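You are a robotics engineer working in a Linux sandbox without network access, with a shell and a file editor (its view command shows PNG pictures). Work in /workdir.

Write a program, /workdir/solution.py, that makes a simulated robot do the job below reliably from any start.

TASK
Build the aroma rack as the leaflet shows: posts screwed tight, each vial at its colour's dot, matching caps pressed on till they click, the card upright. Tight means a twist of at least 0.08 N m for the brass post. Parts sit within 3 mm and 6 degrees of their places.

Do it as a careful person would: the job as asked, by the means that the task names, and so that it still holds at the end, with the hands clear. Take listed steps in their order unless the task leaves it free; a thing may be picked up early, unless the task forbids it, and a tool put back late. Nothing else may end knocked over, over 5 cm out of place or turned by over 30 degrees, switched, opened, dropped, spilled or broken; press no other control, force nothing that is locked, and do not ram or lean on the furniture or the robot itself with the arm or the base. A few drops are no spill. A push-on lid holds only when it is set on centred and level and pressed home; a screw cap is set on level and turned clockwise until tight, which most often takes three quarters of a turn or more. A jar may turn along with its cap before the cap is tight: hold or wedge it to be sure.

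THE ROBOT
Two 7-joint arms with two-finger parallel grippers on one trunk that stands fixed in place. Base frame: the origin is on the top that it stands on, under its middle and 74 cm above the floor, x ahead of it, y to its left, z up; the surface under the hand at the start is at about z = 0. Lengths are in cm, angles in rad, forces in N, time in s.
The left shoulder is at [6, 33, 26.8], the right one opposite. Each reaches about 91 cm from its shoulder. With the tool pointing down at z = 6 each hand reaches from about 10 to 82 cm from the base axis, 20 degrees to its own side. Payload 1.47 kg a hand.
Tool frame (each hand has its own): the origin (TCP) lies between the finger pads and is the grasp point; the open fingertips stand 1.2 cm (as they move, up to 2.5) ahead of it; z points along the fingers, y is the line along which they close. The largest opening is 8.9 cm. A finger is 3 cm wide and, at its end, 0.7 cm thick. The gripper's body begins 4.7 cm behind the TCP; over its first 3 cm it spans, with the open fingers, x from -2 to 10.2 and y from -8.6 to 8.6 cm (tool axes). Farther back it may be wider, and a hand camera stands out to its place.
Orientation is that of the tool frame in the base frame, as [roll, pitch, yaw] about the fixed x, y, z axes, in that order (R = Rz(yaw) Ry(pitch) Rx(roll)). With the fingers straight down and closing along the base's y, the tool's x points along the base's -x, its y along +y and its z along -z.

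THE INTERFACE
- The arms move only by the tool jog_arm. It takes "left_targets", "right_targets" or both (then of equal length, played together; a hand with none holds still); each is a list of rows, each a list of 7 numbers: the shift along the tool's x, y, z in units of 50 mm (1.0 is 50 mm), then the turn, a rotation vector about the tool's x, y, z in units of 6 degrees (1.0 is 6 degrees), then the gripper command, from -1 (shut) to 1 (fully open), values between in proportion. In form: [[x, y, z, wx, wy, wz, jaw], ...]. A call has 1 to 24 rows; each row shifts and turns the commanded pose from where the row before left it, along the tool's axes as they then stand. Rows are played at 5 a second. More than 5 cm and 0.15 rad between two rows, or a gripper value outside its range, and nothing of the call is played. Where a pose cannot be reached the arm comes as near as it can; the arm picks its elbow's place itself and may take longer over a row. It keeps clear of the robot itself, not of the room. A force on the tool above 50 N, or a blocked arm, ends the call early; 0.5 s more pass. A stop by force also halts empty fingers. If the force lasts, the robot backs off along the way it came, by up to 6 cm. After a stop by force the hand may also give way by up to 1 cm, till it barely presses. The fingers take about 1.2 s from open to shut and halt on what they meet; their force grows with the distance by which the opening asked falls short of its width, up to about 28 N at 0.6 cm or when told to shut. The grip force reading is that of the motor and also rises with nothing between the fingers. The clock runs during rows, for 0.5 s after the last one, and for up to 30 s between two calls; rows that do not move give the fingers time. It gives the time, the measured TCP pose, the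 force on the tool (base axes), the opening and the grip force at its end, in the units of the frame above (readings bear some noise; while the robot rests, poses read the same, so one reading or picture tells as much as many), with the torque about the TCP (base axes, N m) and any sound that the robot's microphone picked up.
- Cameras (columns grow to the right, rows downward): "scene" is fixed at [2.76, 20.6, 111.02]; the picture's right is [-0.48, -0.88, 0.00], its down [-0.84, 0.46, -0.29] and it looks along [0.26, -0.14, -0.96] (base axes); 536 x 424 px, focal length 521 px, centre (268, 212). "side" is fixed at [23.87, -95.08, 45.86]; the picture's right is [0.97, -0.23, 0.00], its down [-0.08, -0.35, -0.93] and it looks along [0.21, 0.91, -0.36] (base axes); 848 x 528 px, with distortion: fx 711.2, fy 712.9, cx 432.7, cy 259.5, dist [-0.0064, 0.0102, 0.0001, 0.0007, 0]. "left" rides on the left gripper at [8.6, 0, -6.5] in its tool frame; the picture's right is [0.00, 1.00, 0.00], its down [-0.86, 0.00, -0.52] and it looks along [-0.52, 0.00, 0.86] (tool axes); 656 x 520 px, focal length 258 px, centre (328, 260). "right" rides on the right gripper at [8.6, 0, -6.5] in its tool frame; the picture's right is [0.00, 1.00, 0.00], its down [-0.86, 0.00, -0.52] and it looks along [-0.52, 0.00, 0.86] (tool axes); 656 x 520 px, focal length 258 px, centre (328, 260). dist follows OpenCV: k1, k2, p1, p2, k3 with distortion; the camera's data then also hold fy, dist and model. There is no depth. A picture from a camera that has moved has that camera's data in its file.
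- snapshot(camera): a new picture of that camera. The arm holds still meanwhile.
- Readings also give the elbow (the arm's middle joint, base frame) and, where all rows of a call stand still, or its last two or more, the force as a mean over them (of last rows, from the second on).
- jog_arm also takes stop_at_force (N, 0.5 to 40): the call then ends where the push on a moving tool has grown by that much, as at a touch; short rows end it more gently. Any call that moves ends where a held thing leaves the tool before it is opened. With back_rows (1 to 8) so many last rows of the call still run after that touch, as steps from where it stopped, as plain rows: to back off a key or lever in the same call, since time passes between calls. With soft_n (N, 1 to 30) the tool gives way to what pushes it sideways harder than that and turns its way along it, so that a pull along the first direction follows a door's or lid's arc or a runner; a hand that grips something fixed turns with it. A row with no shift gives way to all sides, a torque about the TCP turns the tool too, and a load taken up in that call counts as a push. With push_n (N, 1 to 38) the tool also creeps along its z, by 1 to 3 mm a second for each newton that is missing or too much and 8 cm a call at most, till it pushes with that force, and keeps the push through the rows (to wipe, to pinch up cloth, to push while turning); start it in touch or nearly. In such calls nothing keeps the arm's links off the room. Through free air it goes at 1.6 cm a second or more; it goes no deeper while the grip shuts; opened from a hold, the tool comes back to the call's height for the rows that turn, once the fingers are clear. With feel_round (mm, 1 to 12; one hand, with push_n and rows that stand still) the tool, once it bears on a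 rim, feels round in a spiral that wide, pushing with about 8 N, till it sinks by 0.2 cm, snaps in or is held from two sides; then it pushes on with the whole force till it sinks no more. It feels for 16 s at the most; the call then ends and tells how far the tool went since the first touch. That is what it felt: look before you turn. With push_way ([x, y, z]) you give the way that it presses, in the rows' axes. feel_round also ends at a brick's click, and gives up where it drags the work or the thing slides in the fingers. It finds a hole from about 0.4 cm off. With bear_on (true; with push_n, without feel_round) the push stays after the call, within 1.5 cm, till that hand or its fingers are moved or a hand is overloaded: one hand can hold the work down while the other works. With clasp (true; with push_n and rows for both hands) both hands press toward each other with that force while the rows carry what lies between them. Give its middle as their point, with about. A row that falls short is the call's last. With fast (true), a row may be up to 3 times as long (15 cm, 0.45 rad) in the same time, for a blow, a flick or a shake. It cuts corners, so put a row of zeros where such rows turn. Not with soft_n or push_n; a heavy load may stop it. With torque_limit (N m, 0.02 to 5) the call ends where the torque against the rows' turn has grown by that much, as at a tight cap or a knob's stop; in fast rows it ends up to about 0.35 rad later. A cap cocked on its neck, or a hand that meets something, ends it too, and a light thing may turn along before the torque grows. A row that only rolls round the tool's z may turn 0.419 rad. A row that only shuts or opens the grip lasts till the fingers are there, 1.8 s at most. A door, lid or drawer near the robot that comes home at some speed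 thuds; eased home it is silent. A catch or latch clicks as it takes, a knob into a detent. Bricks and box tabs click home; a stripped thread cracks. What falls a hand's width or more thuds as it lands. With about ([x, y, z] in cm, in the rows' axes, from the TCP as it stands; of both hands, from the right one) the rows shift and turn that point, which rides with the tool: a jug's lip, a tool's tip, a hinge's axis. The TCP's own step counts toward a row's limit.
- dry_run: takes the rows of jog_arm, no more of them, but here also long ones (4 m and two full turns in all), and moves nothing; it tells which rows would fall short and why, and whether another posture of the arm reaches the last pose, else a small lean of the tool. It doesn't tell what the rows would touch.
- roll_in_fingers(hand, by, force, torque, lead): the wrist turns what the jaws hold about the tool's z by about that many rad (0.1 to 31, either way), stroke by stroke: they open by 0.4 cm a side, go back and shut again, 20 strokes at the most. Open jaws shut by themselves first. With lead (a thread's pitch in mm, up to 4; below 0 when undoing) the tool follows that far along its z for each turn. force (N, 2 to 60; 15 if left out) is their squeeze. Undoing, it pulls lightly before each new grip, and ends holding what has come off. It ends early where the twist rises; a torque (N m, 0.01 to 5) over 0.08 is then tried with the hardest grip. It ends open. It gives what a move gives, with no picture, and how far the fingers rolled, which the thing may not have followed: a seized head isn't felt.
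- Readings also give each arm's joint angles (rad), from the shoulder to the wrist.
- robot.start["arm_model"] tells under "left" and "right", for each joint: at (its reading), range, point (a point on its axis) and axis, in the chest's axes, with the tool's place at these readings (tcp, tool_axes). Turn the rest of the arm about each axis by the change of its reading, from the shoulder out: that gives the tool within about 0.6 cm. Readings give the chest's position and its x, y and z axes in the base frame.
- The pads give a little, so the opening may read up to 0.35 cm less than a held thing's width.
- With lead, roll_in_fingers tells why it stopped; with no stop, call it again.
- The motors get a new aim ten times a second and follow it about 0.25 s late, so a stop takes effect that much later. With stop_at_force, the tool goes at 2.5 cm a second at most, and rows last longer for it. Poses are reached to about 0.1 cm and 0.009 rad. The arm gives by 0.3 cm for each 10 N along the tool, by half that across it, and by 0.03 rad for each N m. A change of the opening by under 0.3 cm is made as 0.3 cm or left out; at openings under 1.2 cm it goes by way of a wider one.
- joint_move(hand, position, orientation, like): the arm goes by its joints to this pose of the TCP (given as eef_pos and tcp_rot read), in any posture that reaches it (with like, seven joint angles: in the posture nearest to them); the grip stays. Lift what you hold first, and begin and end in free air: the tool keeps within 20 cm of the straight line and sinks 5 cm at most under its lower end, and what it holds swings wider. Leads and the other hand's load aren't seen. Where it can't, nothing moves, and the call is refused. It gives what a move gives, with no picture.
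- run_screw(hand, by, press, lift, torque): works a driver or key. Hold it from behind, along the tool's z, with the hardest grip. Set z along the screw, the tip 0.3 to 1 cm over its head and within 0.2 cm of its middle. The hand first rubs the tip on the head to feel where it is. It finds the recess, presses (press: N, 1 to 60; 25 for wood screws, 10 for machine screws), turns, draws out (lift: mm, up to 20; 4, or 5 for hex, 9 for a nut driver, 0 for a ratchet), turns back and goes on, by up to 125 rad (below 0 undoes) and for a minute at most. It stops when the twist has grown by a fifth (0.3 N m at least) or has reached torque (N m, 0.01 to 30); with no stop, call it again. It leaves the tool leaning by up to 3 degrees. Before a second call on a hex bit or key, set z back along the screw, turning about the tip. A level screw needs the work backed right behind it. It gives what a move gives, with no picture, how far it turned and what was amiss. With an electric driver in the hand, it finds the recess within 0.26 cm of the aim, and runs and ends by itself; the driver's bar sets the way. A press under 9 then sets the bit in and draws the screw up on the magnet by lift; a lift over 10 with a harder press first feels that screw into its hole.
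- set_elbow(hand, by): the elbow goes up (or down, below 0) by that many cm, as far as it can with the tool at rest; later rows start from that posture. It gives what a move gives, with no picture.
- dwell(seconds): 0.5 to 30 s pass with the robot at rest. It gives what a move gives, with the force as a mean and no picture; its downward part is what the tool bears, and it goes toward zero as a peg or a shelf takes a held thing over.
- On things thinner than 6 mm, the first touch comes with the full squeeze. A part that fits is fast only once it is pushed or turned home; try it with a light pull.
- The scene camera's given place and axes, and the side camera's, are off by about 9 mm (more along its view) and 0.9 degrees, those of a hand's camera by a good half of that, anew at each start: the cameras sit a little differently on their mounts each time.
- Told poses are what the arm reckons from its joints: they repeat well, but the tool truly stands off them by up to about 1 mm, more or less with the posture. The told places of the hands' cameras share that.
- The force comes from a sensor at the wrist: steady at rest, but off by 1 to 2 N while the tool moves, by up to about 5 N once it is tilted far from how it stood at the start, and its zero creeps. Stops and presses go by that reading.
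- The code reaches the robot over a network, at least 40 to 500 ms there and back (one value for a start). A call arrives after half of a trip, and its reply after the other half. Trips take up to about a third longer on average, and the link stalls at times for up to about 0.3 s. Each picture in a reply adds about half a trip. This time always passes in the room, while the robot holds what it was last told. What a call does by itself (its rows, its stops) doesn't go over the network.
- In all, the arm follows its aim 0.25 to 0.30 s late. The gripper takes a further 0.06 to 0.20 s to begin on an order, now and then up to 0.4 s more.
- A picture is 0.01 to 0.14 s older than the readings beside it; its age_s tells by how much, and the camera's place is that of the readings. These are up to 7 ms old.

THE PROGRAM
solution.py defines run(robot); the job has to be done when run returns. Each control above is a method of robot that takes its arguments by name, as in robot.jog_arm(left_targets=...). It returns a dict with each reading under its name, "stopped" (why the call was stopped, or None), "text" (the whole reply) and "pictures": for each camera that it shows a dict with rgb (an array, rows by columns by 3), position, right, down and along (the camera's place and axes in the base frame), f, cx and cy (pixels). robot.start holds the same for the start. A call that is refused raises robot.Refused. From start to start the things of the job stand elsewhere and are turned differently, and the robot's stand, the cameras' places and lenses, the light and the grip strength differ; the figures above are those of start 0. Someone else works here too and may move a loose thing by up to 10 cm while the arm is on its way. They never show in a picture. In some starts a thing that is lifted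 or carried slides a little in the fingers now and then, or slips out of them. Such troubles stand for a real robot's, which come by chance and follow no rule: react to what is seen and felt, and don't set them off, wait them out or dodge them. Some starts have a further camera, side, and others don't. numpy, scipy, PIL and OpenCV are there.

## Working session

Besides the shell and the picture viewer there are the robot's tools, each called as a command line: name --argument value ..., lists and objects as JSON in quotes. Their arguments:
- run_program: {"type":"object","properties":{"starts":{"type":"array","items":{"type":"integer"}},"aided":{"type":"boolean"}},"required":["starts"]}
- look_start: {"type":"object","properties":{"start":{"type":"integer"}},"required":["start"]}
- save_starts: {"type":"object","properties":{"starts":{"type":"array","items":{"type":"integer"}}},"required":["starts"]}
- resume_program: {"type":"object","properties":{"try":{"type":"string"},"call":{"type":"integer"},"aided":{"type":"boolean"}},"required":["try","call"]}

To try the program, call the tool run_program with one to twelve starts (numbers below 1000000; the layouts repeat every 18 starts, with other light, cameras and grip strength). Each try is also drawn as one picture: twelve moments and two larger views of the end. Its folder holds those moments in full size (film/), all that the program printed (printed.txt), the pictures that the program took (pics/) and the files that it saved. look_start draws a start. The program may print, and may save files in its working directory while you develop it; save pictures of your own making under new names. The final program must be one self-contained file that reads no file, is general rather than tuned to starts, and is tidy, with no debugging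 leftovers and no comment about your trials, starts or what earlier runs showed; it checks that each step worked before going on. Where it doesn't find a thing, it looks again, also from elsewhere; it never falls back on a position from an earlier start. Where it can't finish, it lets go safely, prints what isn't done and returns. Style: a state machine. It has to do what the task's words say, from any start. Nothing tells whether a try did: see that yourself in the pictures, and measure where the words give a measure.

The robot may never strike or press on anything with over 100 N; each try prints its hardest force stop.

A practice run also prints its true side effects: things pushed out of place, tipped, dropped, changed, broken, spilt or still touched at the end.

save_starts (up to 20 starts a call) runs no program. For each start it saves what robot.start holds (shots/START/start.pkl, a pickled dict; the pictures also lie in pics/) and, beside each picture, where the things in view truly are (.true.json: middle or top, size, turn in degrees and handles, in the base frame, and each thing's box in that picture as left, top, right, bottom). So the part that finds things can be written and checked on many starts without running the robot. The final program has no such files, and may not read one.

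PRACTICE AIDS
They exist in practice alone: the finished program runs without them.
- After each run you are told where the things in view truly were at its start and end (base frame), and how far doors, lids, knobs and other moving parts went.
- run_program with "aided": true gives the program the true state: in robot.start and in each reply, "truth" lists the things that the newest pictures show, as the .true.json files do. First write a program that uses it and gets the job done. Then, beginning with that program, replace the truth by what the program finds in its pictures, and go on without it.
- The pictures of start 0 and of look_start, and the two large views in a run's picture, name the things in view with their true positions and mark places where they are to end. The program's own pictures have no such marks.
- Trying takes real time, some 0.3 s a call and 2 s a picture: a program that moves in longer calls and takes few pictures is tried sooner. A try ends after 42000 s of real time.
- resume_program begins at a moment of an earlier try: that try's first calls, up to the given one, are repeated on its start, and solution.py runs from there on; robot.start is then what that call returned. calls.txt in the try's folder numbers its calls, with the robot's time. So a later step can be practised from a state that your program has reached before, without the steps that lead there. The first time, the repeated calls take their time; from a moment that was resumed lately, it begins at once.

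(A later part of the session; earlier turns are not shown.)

run_program --starts '[360,361,362,363,364,365,366,367,368,369,370,372]' --aided true

```text
start 360: the program ran to its end; ended at 1098 s after 529 calls; force stops 0; side effects: none; picture: runs/021_start360/film.png
truly, at the start (base frame, cm): aroma rack base middle [22.7, 6.3, 2.6], turned 86.0 degrees; holed rail middle [43.6, 14.7, 1.4], turned 56.0 degrees; cherry vial middle [32.0, 32.9, 5.8], turned -91.0 degrees; lemon vial middle [29.1, 39.9, 5.8], turned -91.0 degrees; mint vial middle [39.0, 32.8, 5.8], turned -91.0 degrees; violet vial middle [22.1, 40.1, 5.8], turned -91.0 degrees; pepper vial middle [36.1, 39.8, 5.8], turned -91.0 degrees; key card middle [43.0, -20.3, 5.4], turned -91.0 degrees; brass post middle [19.1, 32.6, 1.7], turned 119.0 degrees; brass post middle [23.6, -17.0, 3.7], turned -91.0 degrees; red vial cap middle [26.2, -29.2, 1.8], turned 84.0 degrees; yellow vial cap middle [31.1, -19.2, 1.8], turned 133.0 degrees; green vial cap middle [35.4, -26.7, 1.8], turned -6.0 degrees; purple vial cap middle [40.0, -14.9, 1.8], turned 88.0 degrees; black vial cap middle [23.0, -22.3, 1.8], turned 154.0 degrees; beige work board middle [34.0, 7.9, 1.6], turned -91.0 degrees
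truly, at the end (base frame, cm): aroma rack base middle [25.6, 7.9, 2.6], turned 88.0 degrees; holed rail middle [25.2, 3.9, 7.8], turned 88.0 degrees; cherry vial middle [24.9, -4.9, 7.0], turned -17.0 degrees; lemon vial middle [25.0, -0.5, 7.0], turned -63.0 degrees; mint vial middle [25.1, 3.9, 7.0], turned -169.0 degrees; violet vial middle [25.3, 8.3, 7.0], turned 143.0 degrees; pepper vial middle [25.4, 12.7, 7.0], turned 101.0 degrees; key card middle [25.8, 22.2, 7.6], turned 88.0 degrees; brass post middle [24.7, -8.7, 5.9], turned 52.0 degrees; brass post middle [25.6, 16.5, 5.9], turned -160.0 degrees; red vial cap middle [24.9, -4.9, 11.6], turned 172.0 degrees; yellow vial cap middle [25.0, -0.5, 11.6], turned 116.0 degrees; green vial cap middle [25.1, 3.9, 11.6], turned 171.0 degrees; purple vial cap middle [25.3, 8.4, 11.6], turned -109.0 degrees; black vial cap middle [25.4, 12.7, 11.6], turned 32.0 degrees
e 0.85 [ 0.06 -0.   -0.  ] | err [ 0.02 -0.04 -0.55] tilt 0 est 0.0
[509 1068s p145] in hand 0.79 [0. 0. 0.] [-0.01  0.   -0.02] 0.25 | err [-0.03  0.11 -0.04] tilt 0 est 0.3 true in hand [ 0.1  -0.04  4.48]
[509 1068s p145] confirm base 0.61 [ 0.01 -0.02 -0.  ] | err [ 0.03 -0.06 -0.55] tilt 0 est 0.0
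[511 1072s p145] lowered (np.float64(0.0), np.float64(0.0)) [ 0.04  0.04 -0.05] [0.1 0.7 1.6] left joints allow a turn about the tool's z of: [2.967, -5.061] 
[514 1075s p146] lean -4.98 0.61 | err [0.02 0.02 0.03] tilt 5 est 4.9
[515 1077s p146] guided 0.40 
[519 1081s p147] lean 0.22 0.74 | err [ 0.03 -0.    0.05] tilt 0 est 0.3
[521 1084s p148] confirm base 0.84 [-0.    0.03 -0.  ] | err [ 0.03 -0.03 -0.55] tilt 0 est 0.0
[521 1084s p148] verify 0.90 [ 0.05 -0.   -0.06] | err [ 0.03  0.05 -0.01] tilt 0 est 0.1
[527 1091s p150] confirm base 0.82 [-0.01  0.01 -0.  ] | err [ 0.01 -0.02 -0.55] tilt 0 est 0.1
[527 1091s p150] inspect post 1 0.20 0.24 [-0.01  0.01  0.48] | err [0.05 0.01 0.53] tilt 0 est 0.0
[527 1091s p150] inspect post 2 0.20 0.32 [-0.01  0.    0.51] | err [-0.01 -0.01  0.56] tilt 0 est 0.0
[527 1091s p150] inspect rail 0.56 0.85 [ 0.03 -0.04  0.03] | err [ 0.02 -0.05  0.03] tilt 0 est 0.1
[527 1091s p150] inspect red vial 0.10 0.19 [-0.02 -0.01 -0.1 ] | err [-0.04 -0.02 -0.1 ] tilt 0 est 0.1
[527 1091s p150] inspect yellow vial 0.22 0.70 [-0.    0.01  0.05] | err [0.03 0.   0.05] tilt 0 est 0.1
[527 1091s p150] inspect green vial 0.27 0.87 [-0.02 -0.01 -0.57] | err [ 0.05 -0.02 -0.57] tilt 0 est 0.1
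[527 1091s p150] inspect purple vial 0.26 0.77 [-0.02  0.03  0.05] | err [0.   0.04 0.06] tilt 0 est 0.2
[527 1091s p150] inspect black vial 0.00 0.38 [-0.03  0.    0.06] | err [ 0.03 -0.01  0.06] tilt 0 est 0.2
[527 1091s p150] inspect red cap 0.94 0.85 [-0.04 -0.04  0.22] | err [-0.05 -0.04  0.28] tilt 0 est 0.1
[527 1091s p150] inspect yellow cap 0.98 0.80 [-0.04 -0.07  0.29] | err [ 0.01 -0.07  0.34] tilt 0 est 0.1
[527 1091s p150] inspect green cap 0.98 0.78 [-0.03 -0.02  0.03] | err [ 0.06 -0.03  0.09] tilt 0 est 0.1
[527 1091s p150] inspect purple cap 0.99 0.81 [-0.03  0.03  0.07] | err [ 0.01 -0.08  0.12] tilt 0 est 0.1
[527 1091s p150] inspect black cap 0.89 0.84 [-0.07 -0.02  0.05] | err [ 0.01 -0.03  0.11] tilt 0 est 0.1
[527 1091s p150] inspect card 0.66 0.92 [ 0.03 -0.   -0.08] | err [ 0.05  0.06 -0.03] tilt 0 est 0.2
[527 1091s p150] lean 0.19 0.91 | err [0.04 0.01 0.05] tilt 0 est 0.3
The aroma rack is built.
[529 1098s p150] END

start 361: the program ran to its end; ended at 731 s after 502 calls; force stops 0; side effects: none; picture: runs/021_start361/film.png
truly, at the start (base frame, cm): aroma rack base middle [15.1, 0.4, 2.6], turned 98.0 degrees; holed rail middle [44.7, 11.6, 1.4], turned -44.0 degrees; cherry vial middle [27.1, 26.3, 5.8], turned -91.0 degrees; lemon vial middle [24.2, 33.4, 5.8], turned -91.0 degrees; mint vial middle [34.1, 26.3, 5.8], turned -91.0 degrees; violet vial middle [17.2, 33.4, 5.8], turned -91.0 degrees; pepper vial middle [31.2, 33.3, 5.8], turned -91.0 degrees; key card middle [38.5, -26.8, 5.4], turned -91.0 degrees; brass post middle [9.7, 24.0, 0.8], turned 116.0 degrees; brass post middle [9.0, -21.3, 0.8], turned -86.0 degrees; red vial cap middle [22.9, -32.0, 1.8], turned 49.0 degrees; yellow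 vial cap middle [26.6, -23.7, 1.8], turned -91.0 degrees; green vial cap middle [30.5, -30.7, 1.8], turned -91.0 degrees; purple vial cap middle [33.1, -23.7, 1.8], turned -91.0 degrees; black vial cap middle [17.5, -35.0, 1.8], turned 111.0 degrees; aroma rack leaflet middle [58.1, -37.8, 13.3], turned -89.0 degrees
truly, at the end (base frame, cm): aroma rack base middle [28.3, 1.4, 2.6], turned 99.0 degrees; holed rail middle [44.7, 11.6, 1.4], turned -44.0 degrees; cherry vial middle [27.1, 26.3, 5.8], turned -91.0 degrees; lemon vial middle [24.2, 33.4, 5.8], turned -91.0 degrees; mint vial middle [34.1, 26.3, 5.8], turned -91.0 degrees; violet vial middle [17.2, 33.4, 5.8], turned -91.0 degrees; pepper vial middle [31.2, 33.3, 5.8], turned -91.0 degrees; key card middle [38.5, -26.8, 5.4], turned -91.0 degrees; brass post middle [38.8, 3.3, 1.7], turned 137.0 degrees; brass post middle [9.0, -21.3, 0.8], turned -86.0 degrees; red vial cap middle [22.9, -32.0, 1.8], turned 49.0 degrees; yellow vial cap middle [26.6, -23.7, 1.8], turned -91.0 degrees; green vial cap middle [30.5, -30.7, 1.8], turned -91.0 degrees; purple vial cap middle [33.1, -23.7, 1.8], turned -91.0 degrees; black vial cap middle [17.5, -35.0, 1.8], turned 111.0 degrees
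rm post 1 0.85 [-0.06 -0.02 -0.01] | err [ 0.01 -0.05  0.1 ] tilt 90 est 89.9
[459 675s p137] confirm post 1 0.79 [ 0.02  0.   -0.01] | err [ 0.04 -0.05  0.08] tilt 90 est 90.1
[461 678s p137] grip 1.55 27.90 [ 0.23 -0.2   0.01] 
[462 678s p138] in hand 0.68 [ 0.03  0.01 -0.02] [-0.01 -0.02 -0.  ] 1.55 | err [ 0.08 -0.05  0.09] tilt 90 est 90.1 true in hand [0.39 0.07 2.49]
[465 681s p139] in hand 0.64 [0.01 0.   0.02] [-0.    0.04  0.01] 1.55 | err [ 0.03 -0.03  0.05] tilt 90 est 90.1 true in hand [0.35 0.03 2.44]
[466 681s p139] TROUBLE set_down joint_move was refused: it found no way there; nothing moved 
[469 684s p140] in hand 0.64 [0. 0. 0.] [-0.    0.03  0.01] 1.55 | err [ 0.04 -0.06  0.11] tilt 90 est 90.0 true in hand [0.4  0.07 2.49]
[471 689s p140] lowered (np.float64(0.0), np.float64(0.0)) [ 0.02 -0.03 -0.06] [0.2 0.  0.3] left joints allow a turn about the tool's z of: [2.269, -5.061] 
[474 692s p141] confirm post 1 0.84 [ 0.05  0.01 -0.01] | err [-0.01 -0.05  0.08] tilt 90 est 90.0
[480 700s p143] confirm post 1 0.89 [0. 0. 0.] | err [ 0.03 -0.05  0.08] tilt 90 est 89.7
[480 700s p143] PLAN post 1 [[ 0.   -0.    1.  ]
 [41.26 -6.55  0.9 ]] left 0.41 0.00 0.09 6.00 
[483 704s p144] confirm post 1 0.85 [-0.05 -0.03  0.  ] | err [-0.02 -0.07  0.07] tilt 90 est 89.8
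[486 710s p145] confirm post 1 0.80 [-0.01  0.    0.02] | err [-0.03 -0.07  0.08] tilt 90 est 90.0
[487 712s p145] grip 1.55 27.90 [ 0.27 -0.26 -0.06] 
[488 712s p146] in hand 0.67 [ 0.05 -0.   -0.02] [-0.   -0.02 -0.01] 1.55 | err [-0.01 -0.06  0.1 ] tilt 90 est 90.1 true in hand [0.4  0.04 2.38]
[491 715s p147] in hand 0.68 [0.01 0.   0.02] [-0.    0.05  0.01] 1.55 | err [-0.01 -0.02  0.08] tilt 90 est 90.0 true in hand [0.45 0.   2.37]
[492 715s p147] TROUBLE set_down joint_move was refused: it found no way there; nothing moved 
[495 718s p148] in hand 0.66 [0. 0. 0.] [0.   0.05 0.01] 1.55 | err [ 0.03 -0.02  0.14] tilt 90 est 90.0 true in hand [0.5  0.04 2.43]
[497 723s p148] lowered (np.float64(0.0), np.float64(0.0)) [-0.03 -0.   -0.04] [-0.3  0.3  0.5] left joints allow a turn about the tool's z of: [2.269, -5.061] 
[500 726s p149] confirm post 1 0.83 [ 0.03  0.05 -0.01] | err [ 0.   -0.02  0.07] tilt 90 est 90.0
[500 726s p149] TROUBLE choose the post 1 could not be fitted 
Not done (the post 1 could not be fitted): post 1, post 2, rail, red vial, yellow vial, green vial, purple vial, black vial, red cap, yellow cap, green cap, purple cap, black cap, card.
[502 731s p149] END

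start 362: the program ran to its end; ended at 652 s after 255 calls; force stops 0; side effects: none; picture: runs/021_start362/film.png
truly, at the start (base frame, cm): aroma rack base middle [20.4, 2.2, 2.6], turned -90.0 degrees; holed rail middle [42.2, -9.0, 1.4], turned 178.0 degrees; cherry vial middle [28.2, 27.2, 5.8], turned -90.0 degrees; lemon vial middle [25.2, 34.2, 5.8], turned -90.0 degrees; mint vial middle [35.2, 27.2, 5.8], turned -90.0 degrees; violet vial middle [18.2, 34.2, 5.8], turned -90.0 degrees; pepper vial middle [32.2, 34.2, 5.8], turned -90.0 degrees; key card middle [40.2, -25.8, 5.4], turned -90.0 degrees; brass post middle [12.4, 23.0, 0.8], turned -87.0 degrees; brass post middle [16.3, -24.1, 1.7], turned -144.0 degrees; red vial cap middle [25.2, -29.8, 1.8], turned -90.0 degrees; yellow vial cap middle [27.6, -24.3, 1.8], turned 103.0 degrees; green vial cap middle [37.0, -27.5, 1.8], turned -33.0 degrees; purple vial cap middle [34.7, -22.8, 1.8], turned -90.0 degrees; black vial cap middle [23.3, -34.0, 1.8], turned 88.0 degrees; beige work board middle [30.7, 2.2, 1.6], turned -90.0 degrees
truly, at the end (base frame, cm): aroma rack base middle [20.5, 2.1, 2.6], turned -90.0 degrees; holed rail middle [42.2, -9.0, 1.4], turned 178.0 degrees; cherry vial middle [28.2, 27.2, 5.8], turned -90.0 degrees; lemon vial middle [25.2, 34.2, 5.8], turned -90.0 degrees; mint vial middle [35.2, 27.2, 5.8], turned -90.0 degrees; violet vial middle [18.2, 34.2, 5.8], turned -90.0 degrees; pepper vial middle [32.2, 34.2, 5.8], turned -90.0 degrees; key card middle [40.2, -25.8, 5.4], turned -90.0 degrees; brass post middle [12.2, 23.4, 0.8], turned -180.0 degrees; brass post middle [20.9, 18.7, 5.9], turned 152.0 degrees; red vial cap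 middle [25.2, -29.8, 1.8], turned -90.0 degrees; yellow vial cap middle [27.6, -24.3, 1.8], turned 103.0 degrees; green vial cap middle [37.0, -27.5, 1.8], turned -33.0 degrees; purple vial cap middle [34.7, -22.8, 1.8], turned -90.0 degrees; black vial cap middle [23.3, -34.0, 1.8], turned 88.0 degrees; beige work board middle [30.7, 2.2, 1.6], turned -90.0 degrees
ight') [-15.63 -32.    12.39] 
[255 651s p67] visit the left arm has no free way 
[255 651s p67] visit the left arm has no free way 
[255 651s p67] no view ('left', 'right') [-15.63 -32.    12.39] 
[255 651s p67] visit the left arm has no free way 
[255 651s p67] visit the left arm has no free way 
[255 651s p67] no view ('left', 'right') [  4.37 -52.    12.39] 
[255 651s p67] visit the left arm has no free way 
[255 651s p67] visit the left arm has no free way 
[255 651s p67] no view ('left', 'right') [  4.37 -52.    12.39] 
[255 651s p67] visit the left arm has no free way 
[255 651s p67] visit the left arm has no free way 
[255 651s p67] no view ('left', 'right') [  2.37 -24.    12.39] 
[255 651s p67] visit the left arm has no free way 
[255 651s p67] visit the left arm has no free way 
[255 651s p67] no view ('left', 'right') [  2.37 -24.    12.39] 
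[255 651s p67] visit the left arm has no free way 
[255 651s p67] visit the left arm has no free way 
[255 651s p67] no view ('left', 'right') [ 2.37  0.   12.39] 
[255 651s p67] visit the left arm has no free way 
[255 651s p67] visit the left arm has no free way 
[255 651s p67] no view ('left', 'right') [ 2.37  0.   12.39] 
[255 651s p67] visit the left arm has no free way 
[255 651s p67] visit the left arm has no free way 
[255 651s p67] no view ('left', 'right') [ 24.37 -52.    12.39] 
[255 651s p67] visit the left arm has no free way 
[255 651s p67] visit the left arm has no free way 
[255 651s p67] no view ('left', 'right') [ 24.37 -52.    12.39] 
[255 651s p67] visit the left arm has no free way 
[255 651s p67] visit the left arm has no free way 
[255 651s p67] no view ('left', 'right') [ 44.37 -20.    12.39] 
[255 651s p67] visit the left arm has no free way 
[255 651s p67] visit the left arm has no free way 
[255 651s p67] no view ('left', 'right') [ 44.37 -20.    12.39] 
[255 651s p67] visit the left arm has no free way 
[255 651s p67] visit the left arm has no free way 
[255 651s p67] no view ('left', 'right') [44.37  0.   12.39] 
[255 651s p67] visit the left arm has no free way 
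[255 651s p67] visit the left arm has no free way 
[255 651s p67] no view ('left', 'right') [44.37  0.   12.39] 
[255 651s p67] TROUBLE locate the post 2 is nowhere to be seen 
While stopping: the left arm has no free way.
Not done (the post 2 is nowhere to be seen): post 2, rail, red vial, yellow vial, green vial, purple vial, black vial, red cap, yellow cap, green cap, purple cap, black cap, card.
[255 651s p67] END

start 363: the program ran to its end; ended at 962 s after 618 calls; force stops 0; side effects: none; picture: runs/021_start363/film.png
truly, at the start (base frame, cm): aroma rack base middle [20.4, 2.2, 2.6], turned -90.0 degrees; holed rail middle [33.0, -1.2, 1.4], turned 85.0 degrees; cherry vial middle [28.2, 27.2, 5.8], turned -90.0 degrees; lemon vial middle [25.2, 34.2, 5.8], turned -90.0 degrees; mint vial middle [35.2, 27.2, 5.8], turned -90.0 degrees; violet vial middle [18.2, 34.2, 5.8], turned -90.0 degrees; pepper vial middle [32.2, 34.2, 5.8], turned -90.0 degrees; key card middle [40.2, -25.8, 5.4], turned -90.0 degrees; brass post middle [12.8, 24.7, 1.1], turned -145.0 degrees; brass post middle [21.3, -19.5, 1.7], turned 150.0 degrees; red vial cap middle [25.2, -29.8, 1.8], turned -90.0 degrees; yellow vial cap middle [26.1, -21.6, 1.8], turned -93.0 degrees; green vial cap middle [30.4, -33.8, 1.8], turned 11.0 degrees; purple vial cap middle [32.6, -26.1, 1.8], turned -67.0 degrees; black vial cap middle [18.2, -29.8, 1.8], turned -90.0 degrees; beige work board middle [30.7, 2.2, 1.6], turned -90.0 degrees
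truly, at the end (base frame, cm): aroma rack base middle [22.7, 4.1, 2.6], turned -90.0 degrees; holed rail middle [33.0, -1.2, 1.4], turned 85.0 degrees; cherry vial middle [28.2, 27.2, 5.8], turned -90.0 degrees; lemon vial middle [25.2, 34.2, 5.8], turned -90.0 degrees; mint vial middle [35.2, 27.2, 5.8], turned -90.0 degrees; violet vial middle [18.2, 34.2, 5.8], turned -90.0 degrees; pepper vial middle [32.2, 34.2, 5.8], turned -90.0 degrees; key card middle [40.2, -25.8, 5.4], turned -90.0 degrees; brass post middle [10.3, 27.2, 0.8], turned -45.0 degrees; brass post middle [21.1, -19.9, 1.7], turned -123.0 degrees; red vial cap middle [25.2, -29.8, 1.8], turned -90.0 degrees; yellow vial cap middle [26.1, -21.6, 1.8], turned -93.0 degrees; green vial cap middle [30.4, -33.8, 1.8], turned 11.0 degrees; purple vial cap middle [32.6, -26.1, 1.8], turned -67.0 degrees; black vial cap middle [18.2, -29.8, 1.8], turned -90.0 degrees
.02  0.11] tilt 90 est 90.3 true in hand [0.59 0.02 2.58]
[569 884s p176] TROUBLE set_down joint_move was refused: it found no way there; nothing moved 
[572 887s p177] in hand 0.68 [ 0. -0.  0.] [-0.    0.02 -0.01] 1.60 | err [-0.02  0.07  0.04] tilt 89 est 89.8 true in hand [ 0.59 -0.07  2.53]
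[572 887s p177] doubt yellow cap 0.04 | err [-0.06  0.02  0.1 ] tilt 0 est 0.3
[574 892s p177] lowered (np.float64(0.0), np.float64(0.0)) [-0.03  0.01 -0.01] [-0.9  0.6  1.1] left joints allow a turn about the tool's z of: [1.745, -5.236] 
[577 895s p178] confirm post 1 0.81 [ 0.01 -0.01  0.  ] | err [-0.04 -0.03  0.1 ] tilt 90 est 90.4
[583 904s p180] confirm yellow cap 0.88 [-0.01 -0.01 -0.  ] | err [-0.07  0.02  0.1 ] tilt 0 est 0.4
[589 913s p182] confirm post 1 0.89 [0. 0. 0.] | err [-0.04  0.01  0.15] tilt 90 est 89.8
[589 913s p182] PLAN post 1 [[ -0.     0.     1.  ]
 [ 40.62 -13.76   0.92]] left 3.34 0.90 2.27 6.00 
[592 925s p183] doubt yellow cap 0.00 | err [-0.07  0.03  0.1 ] tilt 0 est 0.3
[592 925s p183] confirm post 1 0.79 [-0.04  0.02  0.01] | err [-0.09  0.01  0.15] tilt 90 est 90.0
[595 931s p184] confirm post 1 0.78 [0.02 0.01 0.  ] | err [-0.07  0.02  0.14] tilt 90 est 90.2
[597 934s p184] grip 1.60 28.40 [-0.64  0.39  0.16] 
[598 934s p185] in hand 0.67 [ 0.02 -0.06 -0.01] [-0.01 -0.01 -0.09] 1.60 | err [-0.08  0.03  0.14] tilt 90 est 90.2 true in hand [0.41 0.01 2.48]
[601 937s p186] in hand 0.72 [ 0.   -0.    0.01] [-0.   -0.   -0.01] 1.60 | err [-0.01  0.01  0.17] tilt 90 est 90.2 true in hand [ 0.46 -0.01  2.47]
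[602 937s p186] TROUBLE set_down joint_move was refused: it found no way there; nothing moved 
[605 940s p187] in hand 0.72 [ 0. -0.  0.] [-0.    0.   -0.01] 1.60 | err [-0.02 -0.    0.18] tilt 90 est 90.2 true in hand [0.48 0.01 2.48]
[605 940s p187] doubt yellow cap 0.05 | err [-0.07  0.03  0.1 ] tilt 0 est 0.3
[607 945s p187] lowered (np.float64(0.0), np.float64(0.0)) [ 0.06 -0.05 -0.03] [-0.7  0.4  0.5] left joints allow a turn about the tool's z of: [1.745, -5.411] 
[610 948s p188] confirm post 1 0.81 [ 0.03 -0.01 -0.  ] | err [-0.06 -0.01  0.14] tilt 90 est 90.2
[616 957s p190] confirm yellow cap 0.89 [-0.01 -0.02  0.  ] | err [-0.08  0.01  0.1 ] tilt 0 est 0.4
[616 957s p190] TROUBLE choose the post 1 could not be fitted 
Not done (the post 1 could not be fitted): post 1, post 2, rail, red vial, yellow vial, green vial, purple vial, black vial, red cap, yellow cap, green cap, purple cap, black cap, card.
[618 962s p190] END

start 364: the program ran to its end; ended at 1183 s after 587 calls; force stops 0; side effects: none; picture: runs/021_start364/film.png
truly, at the start (base frame, cm): aroma rack base middle [18.9, -3.2, 2.6], turned -89.0 degrees; holed rail middle [35.4, 5.8, 1.4], turned -107.0 degrees; cherry vial middle [31.8, 22.6, 5.8], turned -89.0 degrees; lemon vial middle [28.7, 29.6, 5.8], turned -89.0 degrees; mint vial middle [38.8, 22.8, 5.8], turned -89.0 degrees; violet vial middle [21.7, 29.4, 5.8], turned -89.0 degrees; pepper vial middle [35.7, 29.7, 5.8], turned -89.0 degrees; key card middle [44.8, -30.1, 5.4], turned -89.0 degrees; brass post middle [19.8, 19.3, 1.7], turned -130.0 degrees; brass post middle [23.2, -29.2, 1.7], turned -53.0 degrees; red vial cap middle [28.9, -37.9, 1.8], turned 83.0 degrees; yellow vial cap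 middle [31.9, -20.6, 1.8], turned -105.0 degrees; green vial cap middle [41.4, -33.5, 1.8], turned -13.0 degrees; purple vial cap middle [39.3, -27.2, 1.8], turned -89.0 degrees; black vial cap middle [22.9, -34.5, 1.8], turned -89.0 degrees; beige work board middle [34.8, -2.3, 1.6], turned -89.0 degrees
truly, at the end (base frame, cm): aroma rack base middle [23.7, -4.5, 2.6], turned -90.0 degrees; holed rail middle [24.0, -0.6, 7.8], turned -90.0 degrees; cherry vial middle [24.0, 8.2, 7.0], turned -164.0 degrees; lemon vial middle [24.0, 3.9, 7.0], turned -165.0 degrees; mint vial middle [23.9, -0.5, 7.0], turned 153.0 degrees; violet vial middle [24.0, -4.9, 7.0], turned -59.0 degrees; pepper vial middle [24.0, -9.4, 7.0], turned -45.0 degrees; key card middle [24.0, -18.9, 7.6], turned -90.0 degrees; brass post middle [24.0, -13.1, 5.9], turned -23.0 degrees; brass post middle [23.9, 12.1, 5.9], turned 175.0 degrees; red vial cap middle [24.0, 8.2, 11.6], turned -53.0 degrees; yellow vial cap middle [24.0, 3.9, 11.6], turned 164.0 degrees; green vial cap middle [23.9, -0.5, 11.6], turned 92.0 degrees; purple vial cap middle [24.0, -4.9, 11.6], turned -179.0 degrees; black vial cap middle [24.0, -9.4, 11.6], turned 106.0 degrees
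56] guided 0.40 
[544 1122s p157] lean -5.10 0.72 | err [-0.02 -0.12  0.04] tilt 5 est 5.2
[546 1125s p157] guided 0.40 
[550 1130s p158] lean -4.60 0.74 | err [ 0.04 -0.13  0.04] tilt 5 est 4.7
[552 1133s p158] guided 0.40 
[556 1137s p159] lean -4.63 0.74 | err [ 0.04 -0.13  0.04] tilt 5 est 4.7
[558 1140s p159] guided 0.40 
[562 1145s p160] lean 2.45 0.66 | err [ 0.02 -0.02  0.05] tilt 2 est 2.3
[564 1148s p160] guided 0.40 
[568 1152s p161] lean -4.60 0.74 | err [ 0.04 -0.14  0.04] tilt 5 est 4.7
[570 1155s p161] guided 0.44 
[574 1160s p162] lean 2.06 0.65 | err [ 0.04 -0.05  0.06] tilt 2 est 1.9
[576 1163s p162] guided 0.23 
[580 1169s p163] confirm base 0.76 [-0.03  0.    0.  ] | err [ 0.01 -0.08 -0.54] tilt 0 est 0.1
[580 1169s p163] verify 0.73 [ 0.03 -0.01 -0.02] | err [ 0.07 -0.07  0.04] tilt 1 est 0.6
[586 1177s p165] confirm base 0.72 [-0.02 -0.04 -0.  ] | err [-0.01 -0.12 -0.54] tilt 0 est 0.2
[586 1177s p165] inspect post 1 0.20 0.34 [-0.02  0.01  0.53] | err [ 0.05 -0.12  0.59] tilt 0 est 0.0
[586 1177s p165] inspect post 2 0.20 0.33 [-0.01  0.01 -0.02] | err [-0.   -0.11  0.04] tilt 0 est 0.1
[586 1177s p165] inspect rail 0.65 0.77 [ 0.05 -0.03  0.03] | err [ 0.05 -0.05  0.03] tilt 0 est 0.3
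[586 1177s p165] inspect red vial 0.12 0.37 [ 0.    0.   -0.04] | err [-0.01 -0.03 -0.03] tilt 0 est 0.2
[586 1177s p165] inspect yellow vial 0.31 0.73 [0.02 0.05 0.  ] | err [ 0.03 -0.04  0.01] tilt 0 est 0.5
[586 1177s p165] inspect green vial 0.25 0.79 [-0.02  0.02  0.12] | err [ 0.06 -0.08  0.12] tilt 0 est 0.2
[586 1177s p165] inspect purple vial 0.24 0.72 [0.04 0.04 0.14] | err [ 0.08 -0.06  0.14] tilt 0 est 0.6
[586 1177s p165] inspect black vial 0.15 0.52 [-0.02  0.03 -0.08] | err [-0.03  0.02 -0.07] tilt 0 est 0.2
[586 1177s p165] inspect red cap 0.93 0.84 [-0.01  0.02  0.13] | err [-0.01 -0.01  0.19] tilt 0 est 0.2
[586 1177s p165] inspect yellow cap 0.99 0.74 [0.02 0.09 0.08] | err [ 0.03 -0.04  0.14] tilt 0 est 0.2
[586 1177s p165] inspect green cap 0.99 0.78 [-0.06  0.08  0.1 ] | err [ 0.05 -0.05  0.16] tilt 0 est 0.2
[586 1177s p165] inspect purple cap 0.99 0.82 [0.03 0.08 0.08] | err [ 0.05 -0.04  0.14] tilt 0 est 0.2
[586 1177s p165] inspect black cap 0.96 0.79 [-0.04  0.03  0.12] | err [-0.02  0.01  0.17] tilt 0 est 0.2
[586 1177s p165] inspect card 0.55 0.69 [ 0.    0.04 -0.07] | err [ 0.06 -0.06 -0.02] tilt 1 est 0.7
[586 1177s p165] lean -0.90 0.72 | err [0.07 0.09 0.06] tilt 1 est 1.1
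The aroma rack is built.
[587 1183s p165] END

start 365: the program ran to its end; ended at 758 s after 524 calls; force stops 0; side effects: none; picture: runs/021_start365/film.png
truly, at the start (base frame, cm): aroma rack base middle [20.4, -7.8, 2.6], turned -90.0 degrees; holed rail middle [41.1, 2.6, 1.4], turned 139.0 degrees; cherry vial middle [28.2, 17.2, 5.8], turned -90.0 degrees; lemon vial middle [25.2, 24.2, 5.8], turned -90.0 degrees; mint vial middle [35.2, 17.2, 5.8], turned -90.0 degrees; violet vial middle [18.2, 24.2, 5.8], turned -90.0 degrees; pepper vial middle [32.2, 24.2, 5.8], turned -90.0 degrees; key card middle [40.2, -35.8, 5.4], turned -90.0 degrees; brass post middle [10.9, 14.3, 0.8], turned 102.0 degrees; brass post middle [21.2, -35.9, 1.7], turned -32.0 degrees; red vial cap middle [25.3, -44.1, 1.8], turned -147.0 degrees; yellow vial cap middle [27.4, -34.1, 1.8], turned 101.0 degrees; green vial cap middle [36.4, -39.8, 1.8], turned -91.0 degrees; purple vial cap middle [36.5, -34.6, 1.8], turned 64.0 degrees; black vial cap middle [18.2, -39.8, 1.8], turned -90.0 degrees; beige work board middle [30.7, -7.8, 1.6], turned -90.0 degrees
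truly, at the end (base frame, cm): aroma rack base middle [20.4, -7.8, 2.6], turned -90.0 degrees; holed rail middle [41.1, 2.6, 1.4], turned 139.0 degrees; cherry vial middle [28.2, 17.2, 5.8], turned -90.0 degrees; lemon vial middle [25.2, 24.2, 5.8], turned -90.0 degrees; mint vial middle [35.2, 17.2, 5.8], turned -90.0 degrees; violet vial middle [18.2, 24.2, 5.8], turned -90.0 degrees; pepper vial middle [32.2, 24.2, 5.8], turned -90.0 degrees; key card middle [40.2, -35.8, 5.4], turned -90.0 degrees; brass post middle [10.9, 14.3, 0.8], turned 102.0 degrees; brass post middle [20.6, -35.9, 1.7], turned 143.0 degrees; red vial cap middle [25.3, -44.1, 1.8], turned -147.0 degrees; yellow vial cap middle [27.4, -34.1, 1.8], turned 100.0 degrees; green vial cap middle [36.4, -39.8, 1.8], turned -91.0 degrees; purple vial cap middle [36.5, -34.6, 1.8], turned 64.0 degrees; black vial cap middle [18.2, -39.8, 1.8], turned -90.0 degrees
 0.   -0.04] tilt 90 est 90.8
[478 699s p140] confirm post 1 0.75 [0.01 0.02 0.01] | err [ 0.02  0.02 -0.01] tilt 90 est 90.5
[480 702s p140] grip 1.59 28.80 [ 0.47 -0.37 -0.46] 
[481 702s p141] in hand 0.59 [ 0.04  0.02 -0.02] [ 0.01 -0.04  0.06] 1.59 | err [-0.03 -0.07  0.04] tilt 90 est 90.6 true in hand [ 1.2  -0.06  1.87]
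[484 704s p142] in hand 0.71 [ 0.02 -0.    0.03] [-0.    0.09 -0.01] 1.59 | err [ 0.03 -0.03  0.01] tilt 90 est 90.6 true in hand [ 1.14 -0.05  1.96]
[486 706s p142] TROUBLE set_down joint_move was refused: it found no way there; nothing moved 
[489 708s p143] in hand 0.71 [ 0.   -0.    0.01] [0.   0.09 0.  ] 1.59 | err [ 0.02 -0.03  0.02] tilt 90 est 90.6 true in hand [ 1.14 -0.04  1.94]
[491 713s p143] lowered (np.float64(0.0), np.float64(0.0)) [ 0.06  0.   -0.02] [ 0.  -0.3 -0.4] left joints allow a turn about the tool's z of: [3.491, -1.396] 
[494 716s p144] confirm post 1 0.83 [ 0.01 -0.    0.01] | err [ 0.04  0.01 -0.02] tilt 90 est 90.7
[500 727s p146] confirm post 1 0.83 [-0. -0. -0.] | err [ 0.06  0.07 -0.04] tilt 90 est 90.4
[500 727s p146] PLAN post 1 [[ -0.     0.     1.  ]
 [ 34.8  -13.72   0.9 ]] left 0.81 0.30 0.38 6.00 
[503 731s p147] confirm post 1 0.83 [-0.02 -0.03  0.01] | err [ 0.04  0.04 -0.04] tilt 90 est 90.6
[506 736s p148] confirm post 1 0.75 [0.01 0.01 0.02] | err [ 0.05  0.06 -0.01] tilt 90 est 90.5
[508 739s p148] grip 1.57 28.60 [ 0.15 -0.17 -0.5 ] 
[509 739s p149] in hand 0.62 [ 0.03 -0.01 -0.01] [ 0.02 -0.    0.02] 1.57 | err [-0.03 -0.03  0.02] tilt 90 est 90.5 true in hand [ 1.13 -0.03  1.96]
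[512 742s p150] in hand 0.73 [ 0.01 -0.    0.02] [ 0.    0.09 -0.  ] 1.57 | err [ 0.   -0.05  0.03] tilt 90 est 90.4 true in hand [ 1.13 -0.03  2.  ]
[514 743s p150] TROUBLE set_down joint_move was refused: it found no way there; nothing moved 
[517 746s p151] in hand 0.73 [ 0.   -0.    0.01] [ 0.    0.09 -0.01] 1.57 | err [ 0.   -0.03  0.07] tilt 90 est 90.1 true in hand [ 1.14 -0.06  2.05]
[519 750s p151] lowered (np.float64(0.0), np.float64(0.0)) [ 0.02 -0.03 -0.02] [-0.1  0.2 -0.5] left joints allow a turn about the tool's z of: [3.491, -1.396] 
[522 754s p152] confirm post 1 0.84 [-0.04  0.   -0.  ] | err [ 0.02  0.06 -0.02] tilt 90 est 90.5
[522 754s p152] TROUBLE choose the post 1 could not be fitted 
Not done (the post 1 could not be fitted): post 1, post 2, rail, red vial, yellow vial, green vial, purple vial, black vial, red cap, yellow cap, green cap, purple cap, black cap, card.
[524 758s p152] END

start 366: the program ran to its end; ended at 846 s after 569 calls; force stops 0; side effects: none; picture: runs/021_start366/film.png
truly, at the start (base frame, cm): aroma rack base middle [12.0, -1.0, 2.4], turned -92.0 degrees; holed rail middle [45.8, -5.1, 1.3], turned -160.0 degrees; cherry vial middle [26.8, 18.1, 5.8], turned -89.0 degrees; lemon vial middle [23.6, 25.1, 5.8], turned -89.0 degrees; mint vial middle [33.8, 18.2, 5.8], turned -89.0 degrees; violet vial middle [16.6, 25.0, 5.8], turned -89.0 degrees; pepper vial middle [30.6, 25.2, 5.8], turned -89.0 degrees; key card middle [39.7, -34.7, 5.4], turned -89.0 degrees; brass post middle [19.3, 18.0, 3.7], turned -89.0 degrees; brass post middle [22.6, -33.9, 1.7], turned 136.0 degrees; red vial cap middle [25.2, -43.6, 1.8], turned -53.0 degrees; yellow vial cap middle [26.1, -25.9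, 1.8], turned 0.0 degrees; green vial cap middle [33.6, -41.7, 1.8], turned 127.0 degrees; purple vial cap middle [34.1, -31.8, 1.8], turned -89.0 degrees; black vial cap middle [-5.0, -32.4, 0.9], turned -50.0 degrees; aroma rack leaflet middle [57.7, -46.8, 13.3], turned -90.0 degrees
truly, at the end (base frame, cm): aroma rack base middle [25.7, -4.8, 2.6], turned -109.0 degrees; holed rail middle [45.8, -5.1, 1.3], turned -160.0 degrees; cherry vial middle [26.8, 18.1, 5.8], turned -89.0 degrees; lemon vial middle [23.6, 25.1, 5.8], turned -89.0 degrees; mint vial middle [33.8, 18.2, 5.8], turned -89.0 degrees; violet vial middle [16.6, 25.0, 5.8], turned -89.0 degrees; pepper vial middle [30.6, 25.2, 5.8], turned -89.0 degrees; key card middle [39.7, -34.7, 5.4], turned -89.0 degrees; brass post middle [19.3, 18.0, 3.7], turned -89.0 degrees; brass post middle [22.4, -33.9, 1.7], turned 142.0 degrees; red vial cap middle [25.2, -43.6, 1.8], turned -53.0 degrees; yellow vial cap middle [26.1, -25.9, 1.8], turned 0.0 degrees; green vial cap middle [33.6, -41.7, 1.8], turned 127.0 degrees; purple vial cap middle [34.1, -31.8, 1.8], turned -89.0 degrees; black vial cap middle [-5.0, -32.4, 0.9], turned -50.0 degrees
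 -0.01 -0.  ] | err [-0.08  0.09  0.09] tilt 90 est 89.6
[522 784s p145] confirm post 1 0.85 [-0.   -0.01 -0.01] | err [-0.09  0.08  0.07] tilt 90 est 89.7
[524 787s p145] grip 1.60 28.30 [ 0.78 -0.33  0.45] 
[525 787s p146] in hand 0.46 [ 0.02 -0.05 -0.01] [ 0.02  0.   -0.03] 1.60 | err [-0.07 -0.12  0.06] tilt 90 est 89.5 true in hand [0.55 0.01 2.33]
[528 790s p147] in hand 0.49 [ 0.01 -0.    0.02] [ 0.01 -0.08  0.  ] 1.60 | err [-0.03 -0.06  0.07] tilt 90 est 89.6 true in hand [0.51 0.02 2.4 ]
[531 793s p147] TROUBLE set_down joint_move was refused: it found no way there; nothing moved 
[534 795s p148] in hand 0.49 [ 0.   -0.    0.01] [ 0.01 -0.08 -0.01] 1.60 | err [-0.05 -0.05  0.08] tilt 90 est 89.6 true in hand [0.5  0.04 2.38]
[536 800s p148] lowered (np.float64(0.0), np.float64(0.0)) [ 0.01  0.01 -0.06] [0.2 0.8 0.4] left joints allow a turn about the tool's z of: [5.585, -1.571] 
[539 803s p149] confirm post 1 0.89 [-0.12  0.12 -0.  ] | err [-0.03  0.01  0.07] tilt 90 est 89.7
[545 812s p151] confirm post 1 0.87 [-0.  0. -0.] | err [0.02 0.02 0.12] tilt 90 est 89.5
[545 812s p151] PLAN post 1 [[ -0.     0.     1.  ]
 [ 33.84 -18.69   0.91]] left 2.28 0.90 1.22 6.00 
[548 817s p152] confirm post 1 0.87 [-0.02  0.05 -0.  ] | err [0.   0.07 0.11] tilt 90 est 89.5
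[551 822s p153] confirm post 1 0.83 [-0.01 -0.02 -0.02] | err [-0.01  0.06  0.09] tilt 90 est 89.6
[553 825s p153] grip 1.60 27.70 [ 2.8  -0.44  2.43] 
[554 825s p154] in hand 0.49 [ 0.03 -0.03 -0.01] [-0.04  0.   -0.16] 1.60 | err [-0.08  0.03  0.1 ] tilt 90 est 89.4 true in hand [0.45 0.11 2.51]
[557 828s p155] in hand 0.56 [ 0.01 -0.    0.03] [ 0.   -0.08 -0.02] 1.60 | err [0.01 0.07 0.03] tilt 90 est 89.5 true in hand [0.37 0.05 2.51]
[559 830s p155] TROUBLE set_down joint_move was refused: it found no way there; nothing moved 
[562 833s p156] in hand 0.56 [-0. -0.  0.] [ 0.   -0.08 -0.02] 1.60 | err [ 0.03 -0.03  0.05] tilt 90 est 89.6 true in hand [ 0.4  -0.02  2.49]
[564 838s p156] lowered (np.float64(0.0), np.float64(0.0)) [ 0.04 -0.01 -0.04] [0.5 0.5 0.3] left joints allow a turn about the tool's z of: [5.585, -1.396] 
[567 841s p157] confirm post 1 0.86 [ 0.09 -0.05 -0.01] | err [-0.05  0.13  0.08] tilt 90 est 89.5
[567 841s p157] TROUBLE choose the post 1 could not be fitted 
Not done (the post 1 could not be fitted): post 1, post 2, rail, red vial, yellow vial, green vial, purple vial, black vial, red cap, yellow cap, green cap, purple cap, black cap, card.
[569 846s p157] END

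start 367: the program ran to its end; ended at 1468 s after 753 calls; force stops 0; side effects: none; picture: runs/021_start367/film.png
truly, at the start (base frame, cm): aroma rack base middle [15.6, -6.8, 2.3], turned -102.0 degrees; holed rail middle [49.8, -5.2, 1.4], turned -121.0 degrees; cherry vial middle [33.2, 12.2, 5.8], turned -90.0 degrees; lemon vial middle [30.2, 19.2, 5.8], turned -90.0 degrees; mint vial middle [40.2, 12.2, 5.8], turned -90.0 degrees; violet vial middle [23.2, 19.2, 5.8], turned -90.0 degrees; pepper vial middle [37.2, 19.2, 5.8], turned -90.0 degrees; key card middle [45.2, -40.8, 5.4], turned -90.0 degrees; brass post middle [26.4, 9.0, 1.7], turned -71.0 degrees; brass post middle [17.5, -31.1, 0.8], turned -81.0 degrees; red vial cap middle [30.2, -44.8, 1.8], turned -90.0 degrees; yellow vial cap middle [34.8, -35.0, 1.8], turned 51.0 degrees; green vial cap middle [37.1, -43.0, 1.8], turned 73.0 degrees; purple vial cap middle [39.7, -37.8, 1.8], turned -90.0 degrees; black vial cap middle [9.0, -43.2, 0.9], turned 92.0 degrees; beige work board middle [35.7, -12.8, 1.6], turned -90.0 degrees
truly, at the end (base frame, cm): aroma rack base middle [30.9, -12.6, 2.6], turned -99.0 degrees; holed rail middle [31.9, -8.6, 7.8], turned -99.0 degrees; cherry vial middle [33.3, 0.1, 7.0], turned -114.0 degrees; lemon vial middle [32.6, -4.3, 7.0], turned -86.0 degrees; mint vial middle [31.9, -8.6, 7.0], turned -99.0 degrees; violet vial middle [31.2, -13.0, 7.0], turned 35.0 degrees; pepper vial middle [30.5, -17.3, 7.0], turned -69.0 degrees; key card middle [28.8, -26.7, 7.6], turned -99.0 degrees; brass post middle [33.9, 3.8, 5.9], turned -157.0 degrees; brass post middle [29.8, -21.1, 5.9], turned 164.0 degrees; red vial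 cap middle [33.3, 0.1, 11.6], turned -9.0 degrees; yellow vial cap middle [32.6, -4.3, 11.6], turned 26.0 degrees; green vial cap middle [31.9, -8.6, 11.6], turned -117.0 degrees; purple vial cap middle [31.2, -13.0, 11.6], turned -115.0 degrees; black vial cap middle [30.5, -17.3, 11.6], turned -68.0 degrees
ints allow a turn about the tool's z of: [5.061, -2.793] 
[727 1429s p203] in hand 0.87 [-0.   -0.01 -0.  ] [ 0.03 -0.   -0.01] 0.24 | err [ 0.02 -0.01  0.04] tilt 0 est 0.2 true in hand [0.07 0.01 4.6 ]
[730 1434s p203] lowered (np.float64(0.0), np.float64(-0.1)) [-0.01  0.04 -0.05] [-0.2 -0.5  0.7] right joints allow a turn about the tool's z of: [5.061, -2.793] 
[733 1437s p204] lean -5.03 0.64 | err [ 0.03 -0.2   0.06] tilt 5 est 5.3
[734 1438s p204] guided 0.41 
[738 1443s p205] lean -5.00 0.64 | err [ 0.03 -0.19  0.06] tilt 5 est 5.3
[740 1446s p205] guided 0.41 
[744 1450s p206] lean 0.63 0.82 | err [ 0.01 -0.08  0.08] tilt 0 est 0.3
[746 1453s p207] confirm base 0.71 [-0.02 -0.01 -0.  ] | err [ 0.02  0.03 -0.51] tilt 0 est 0.3
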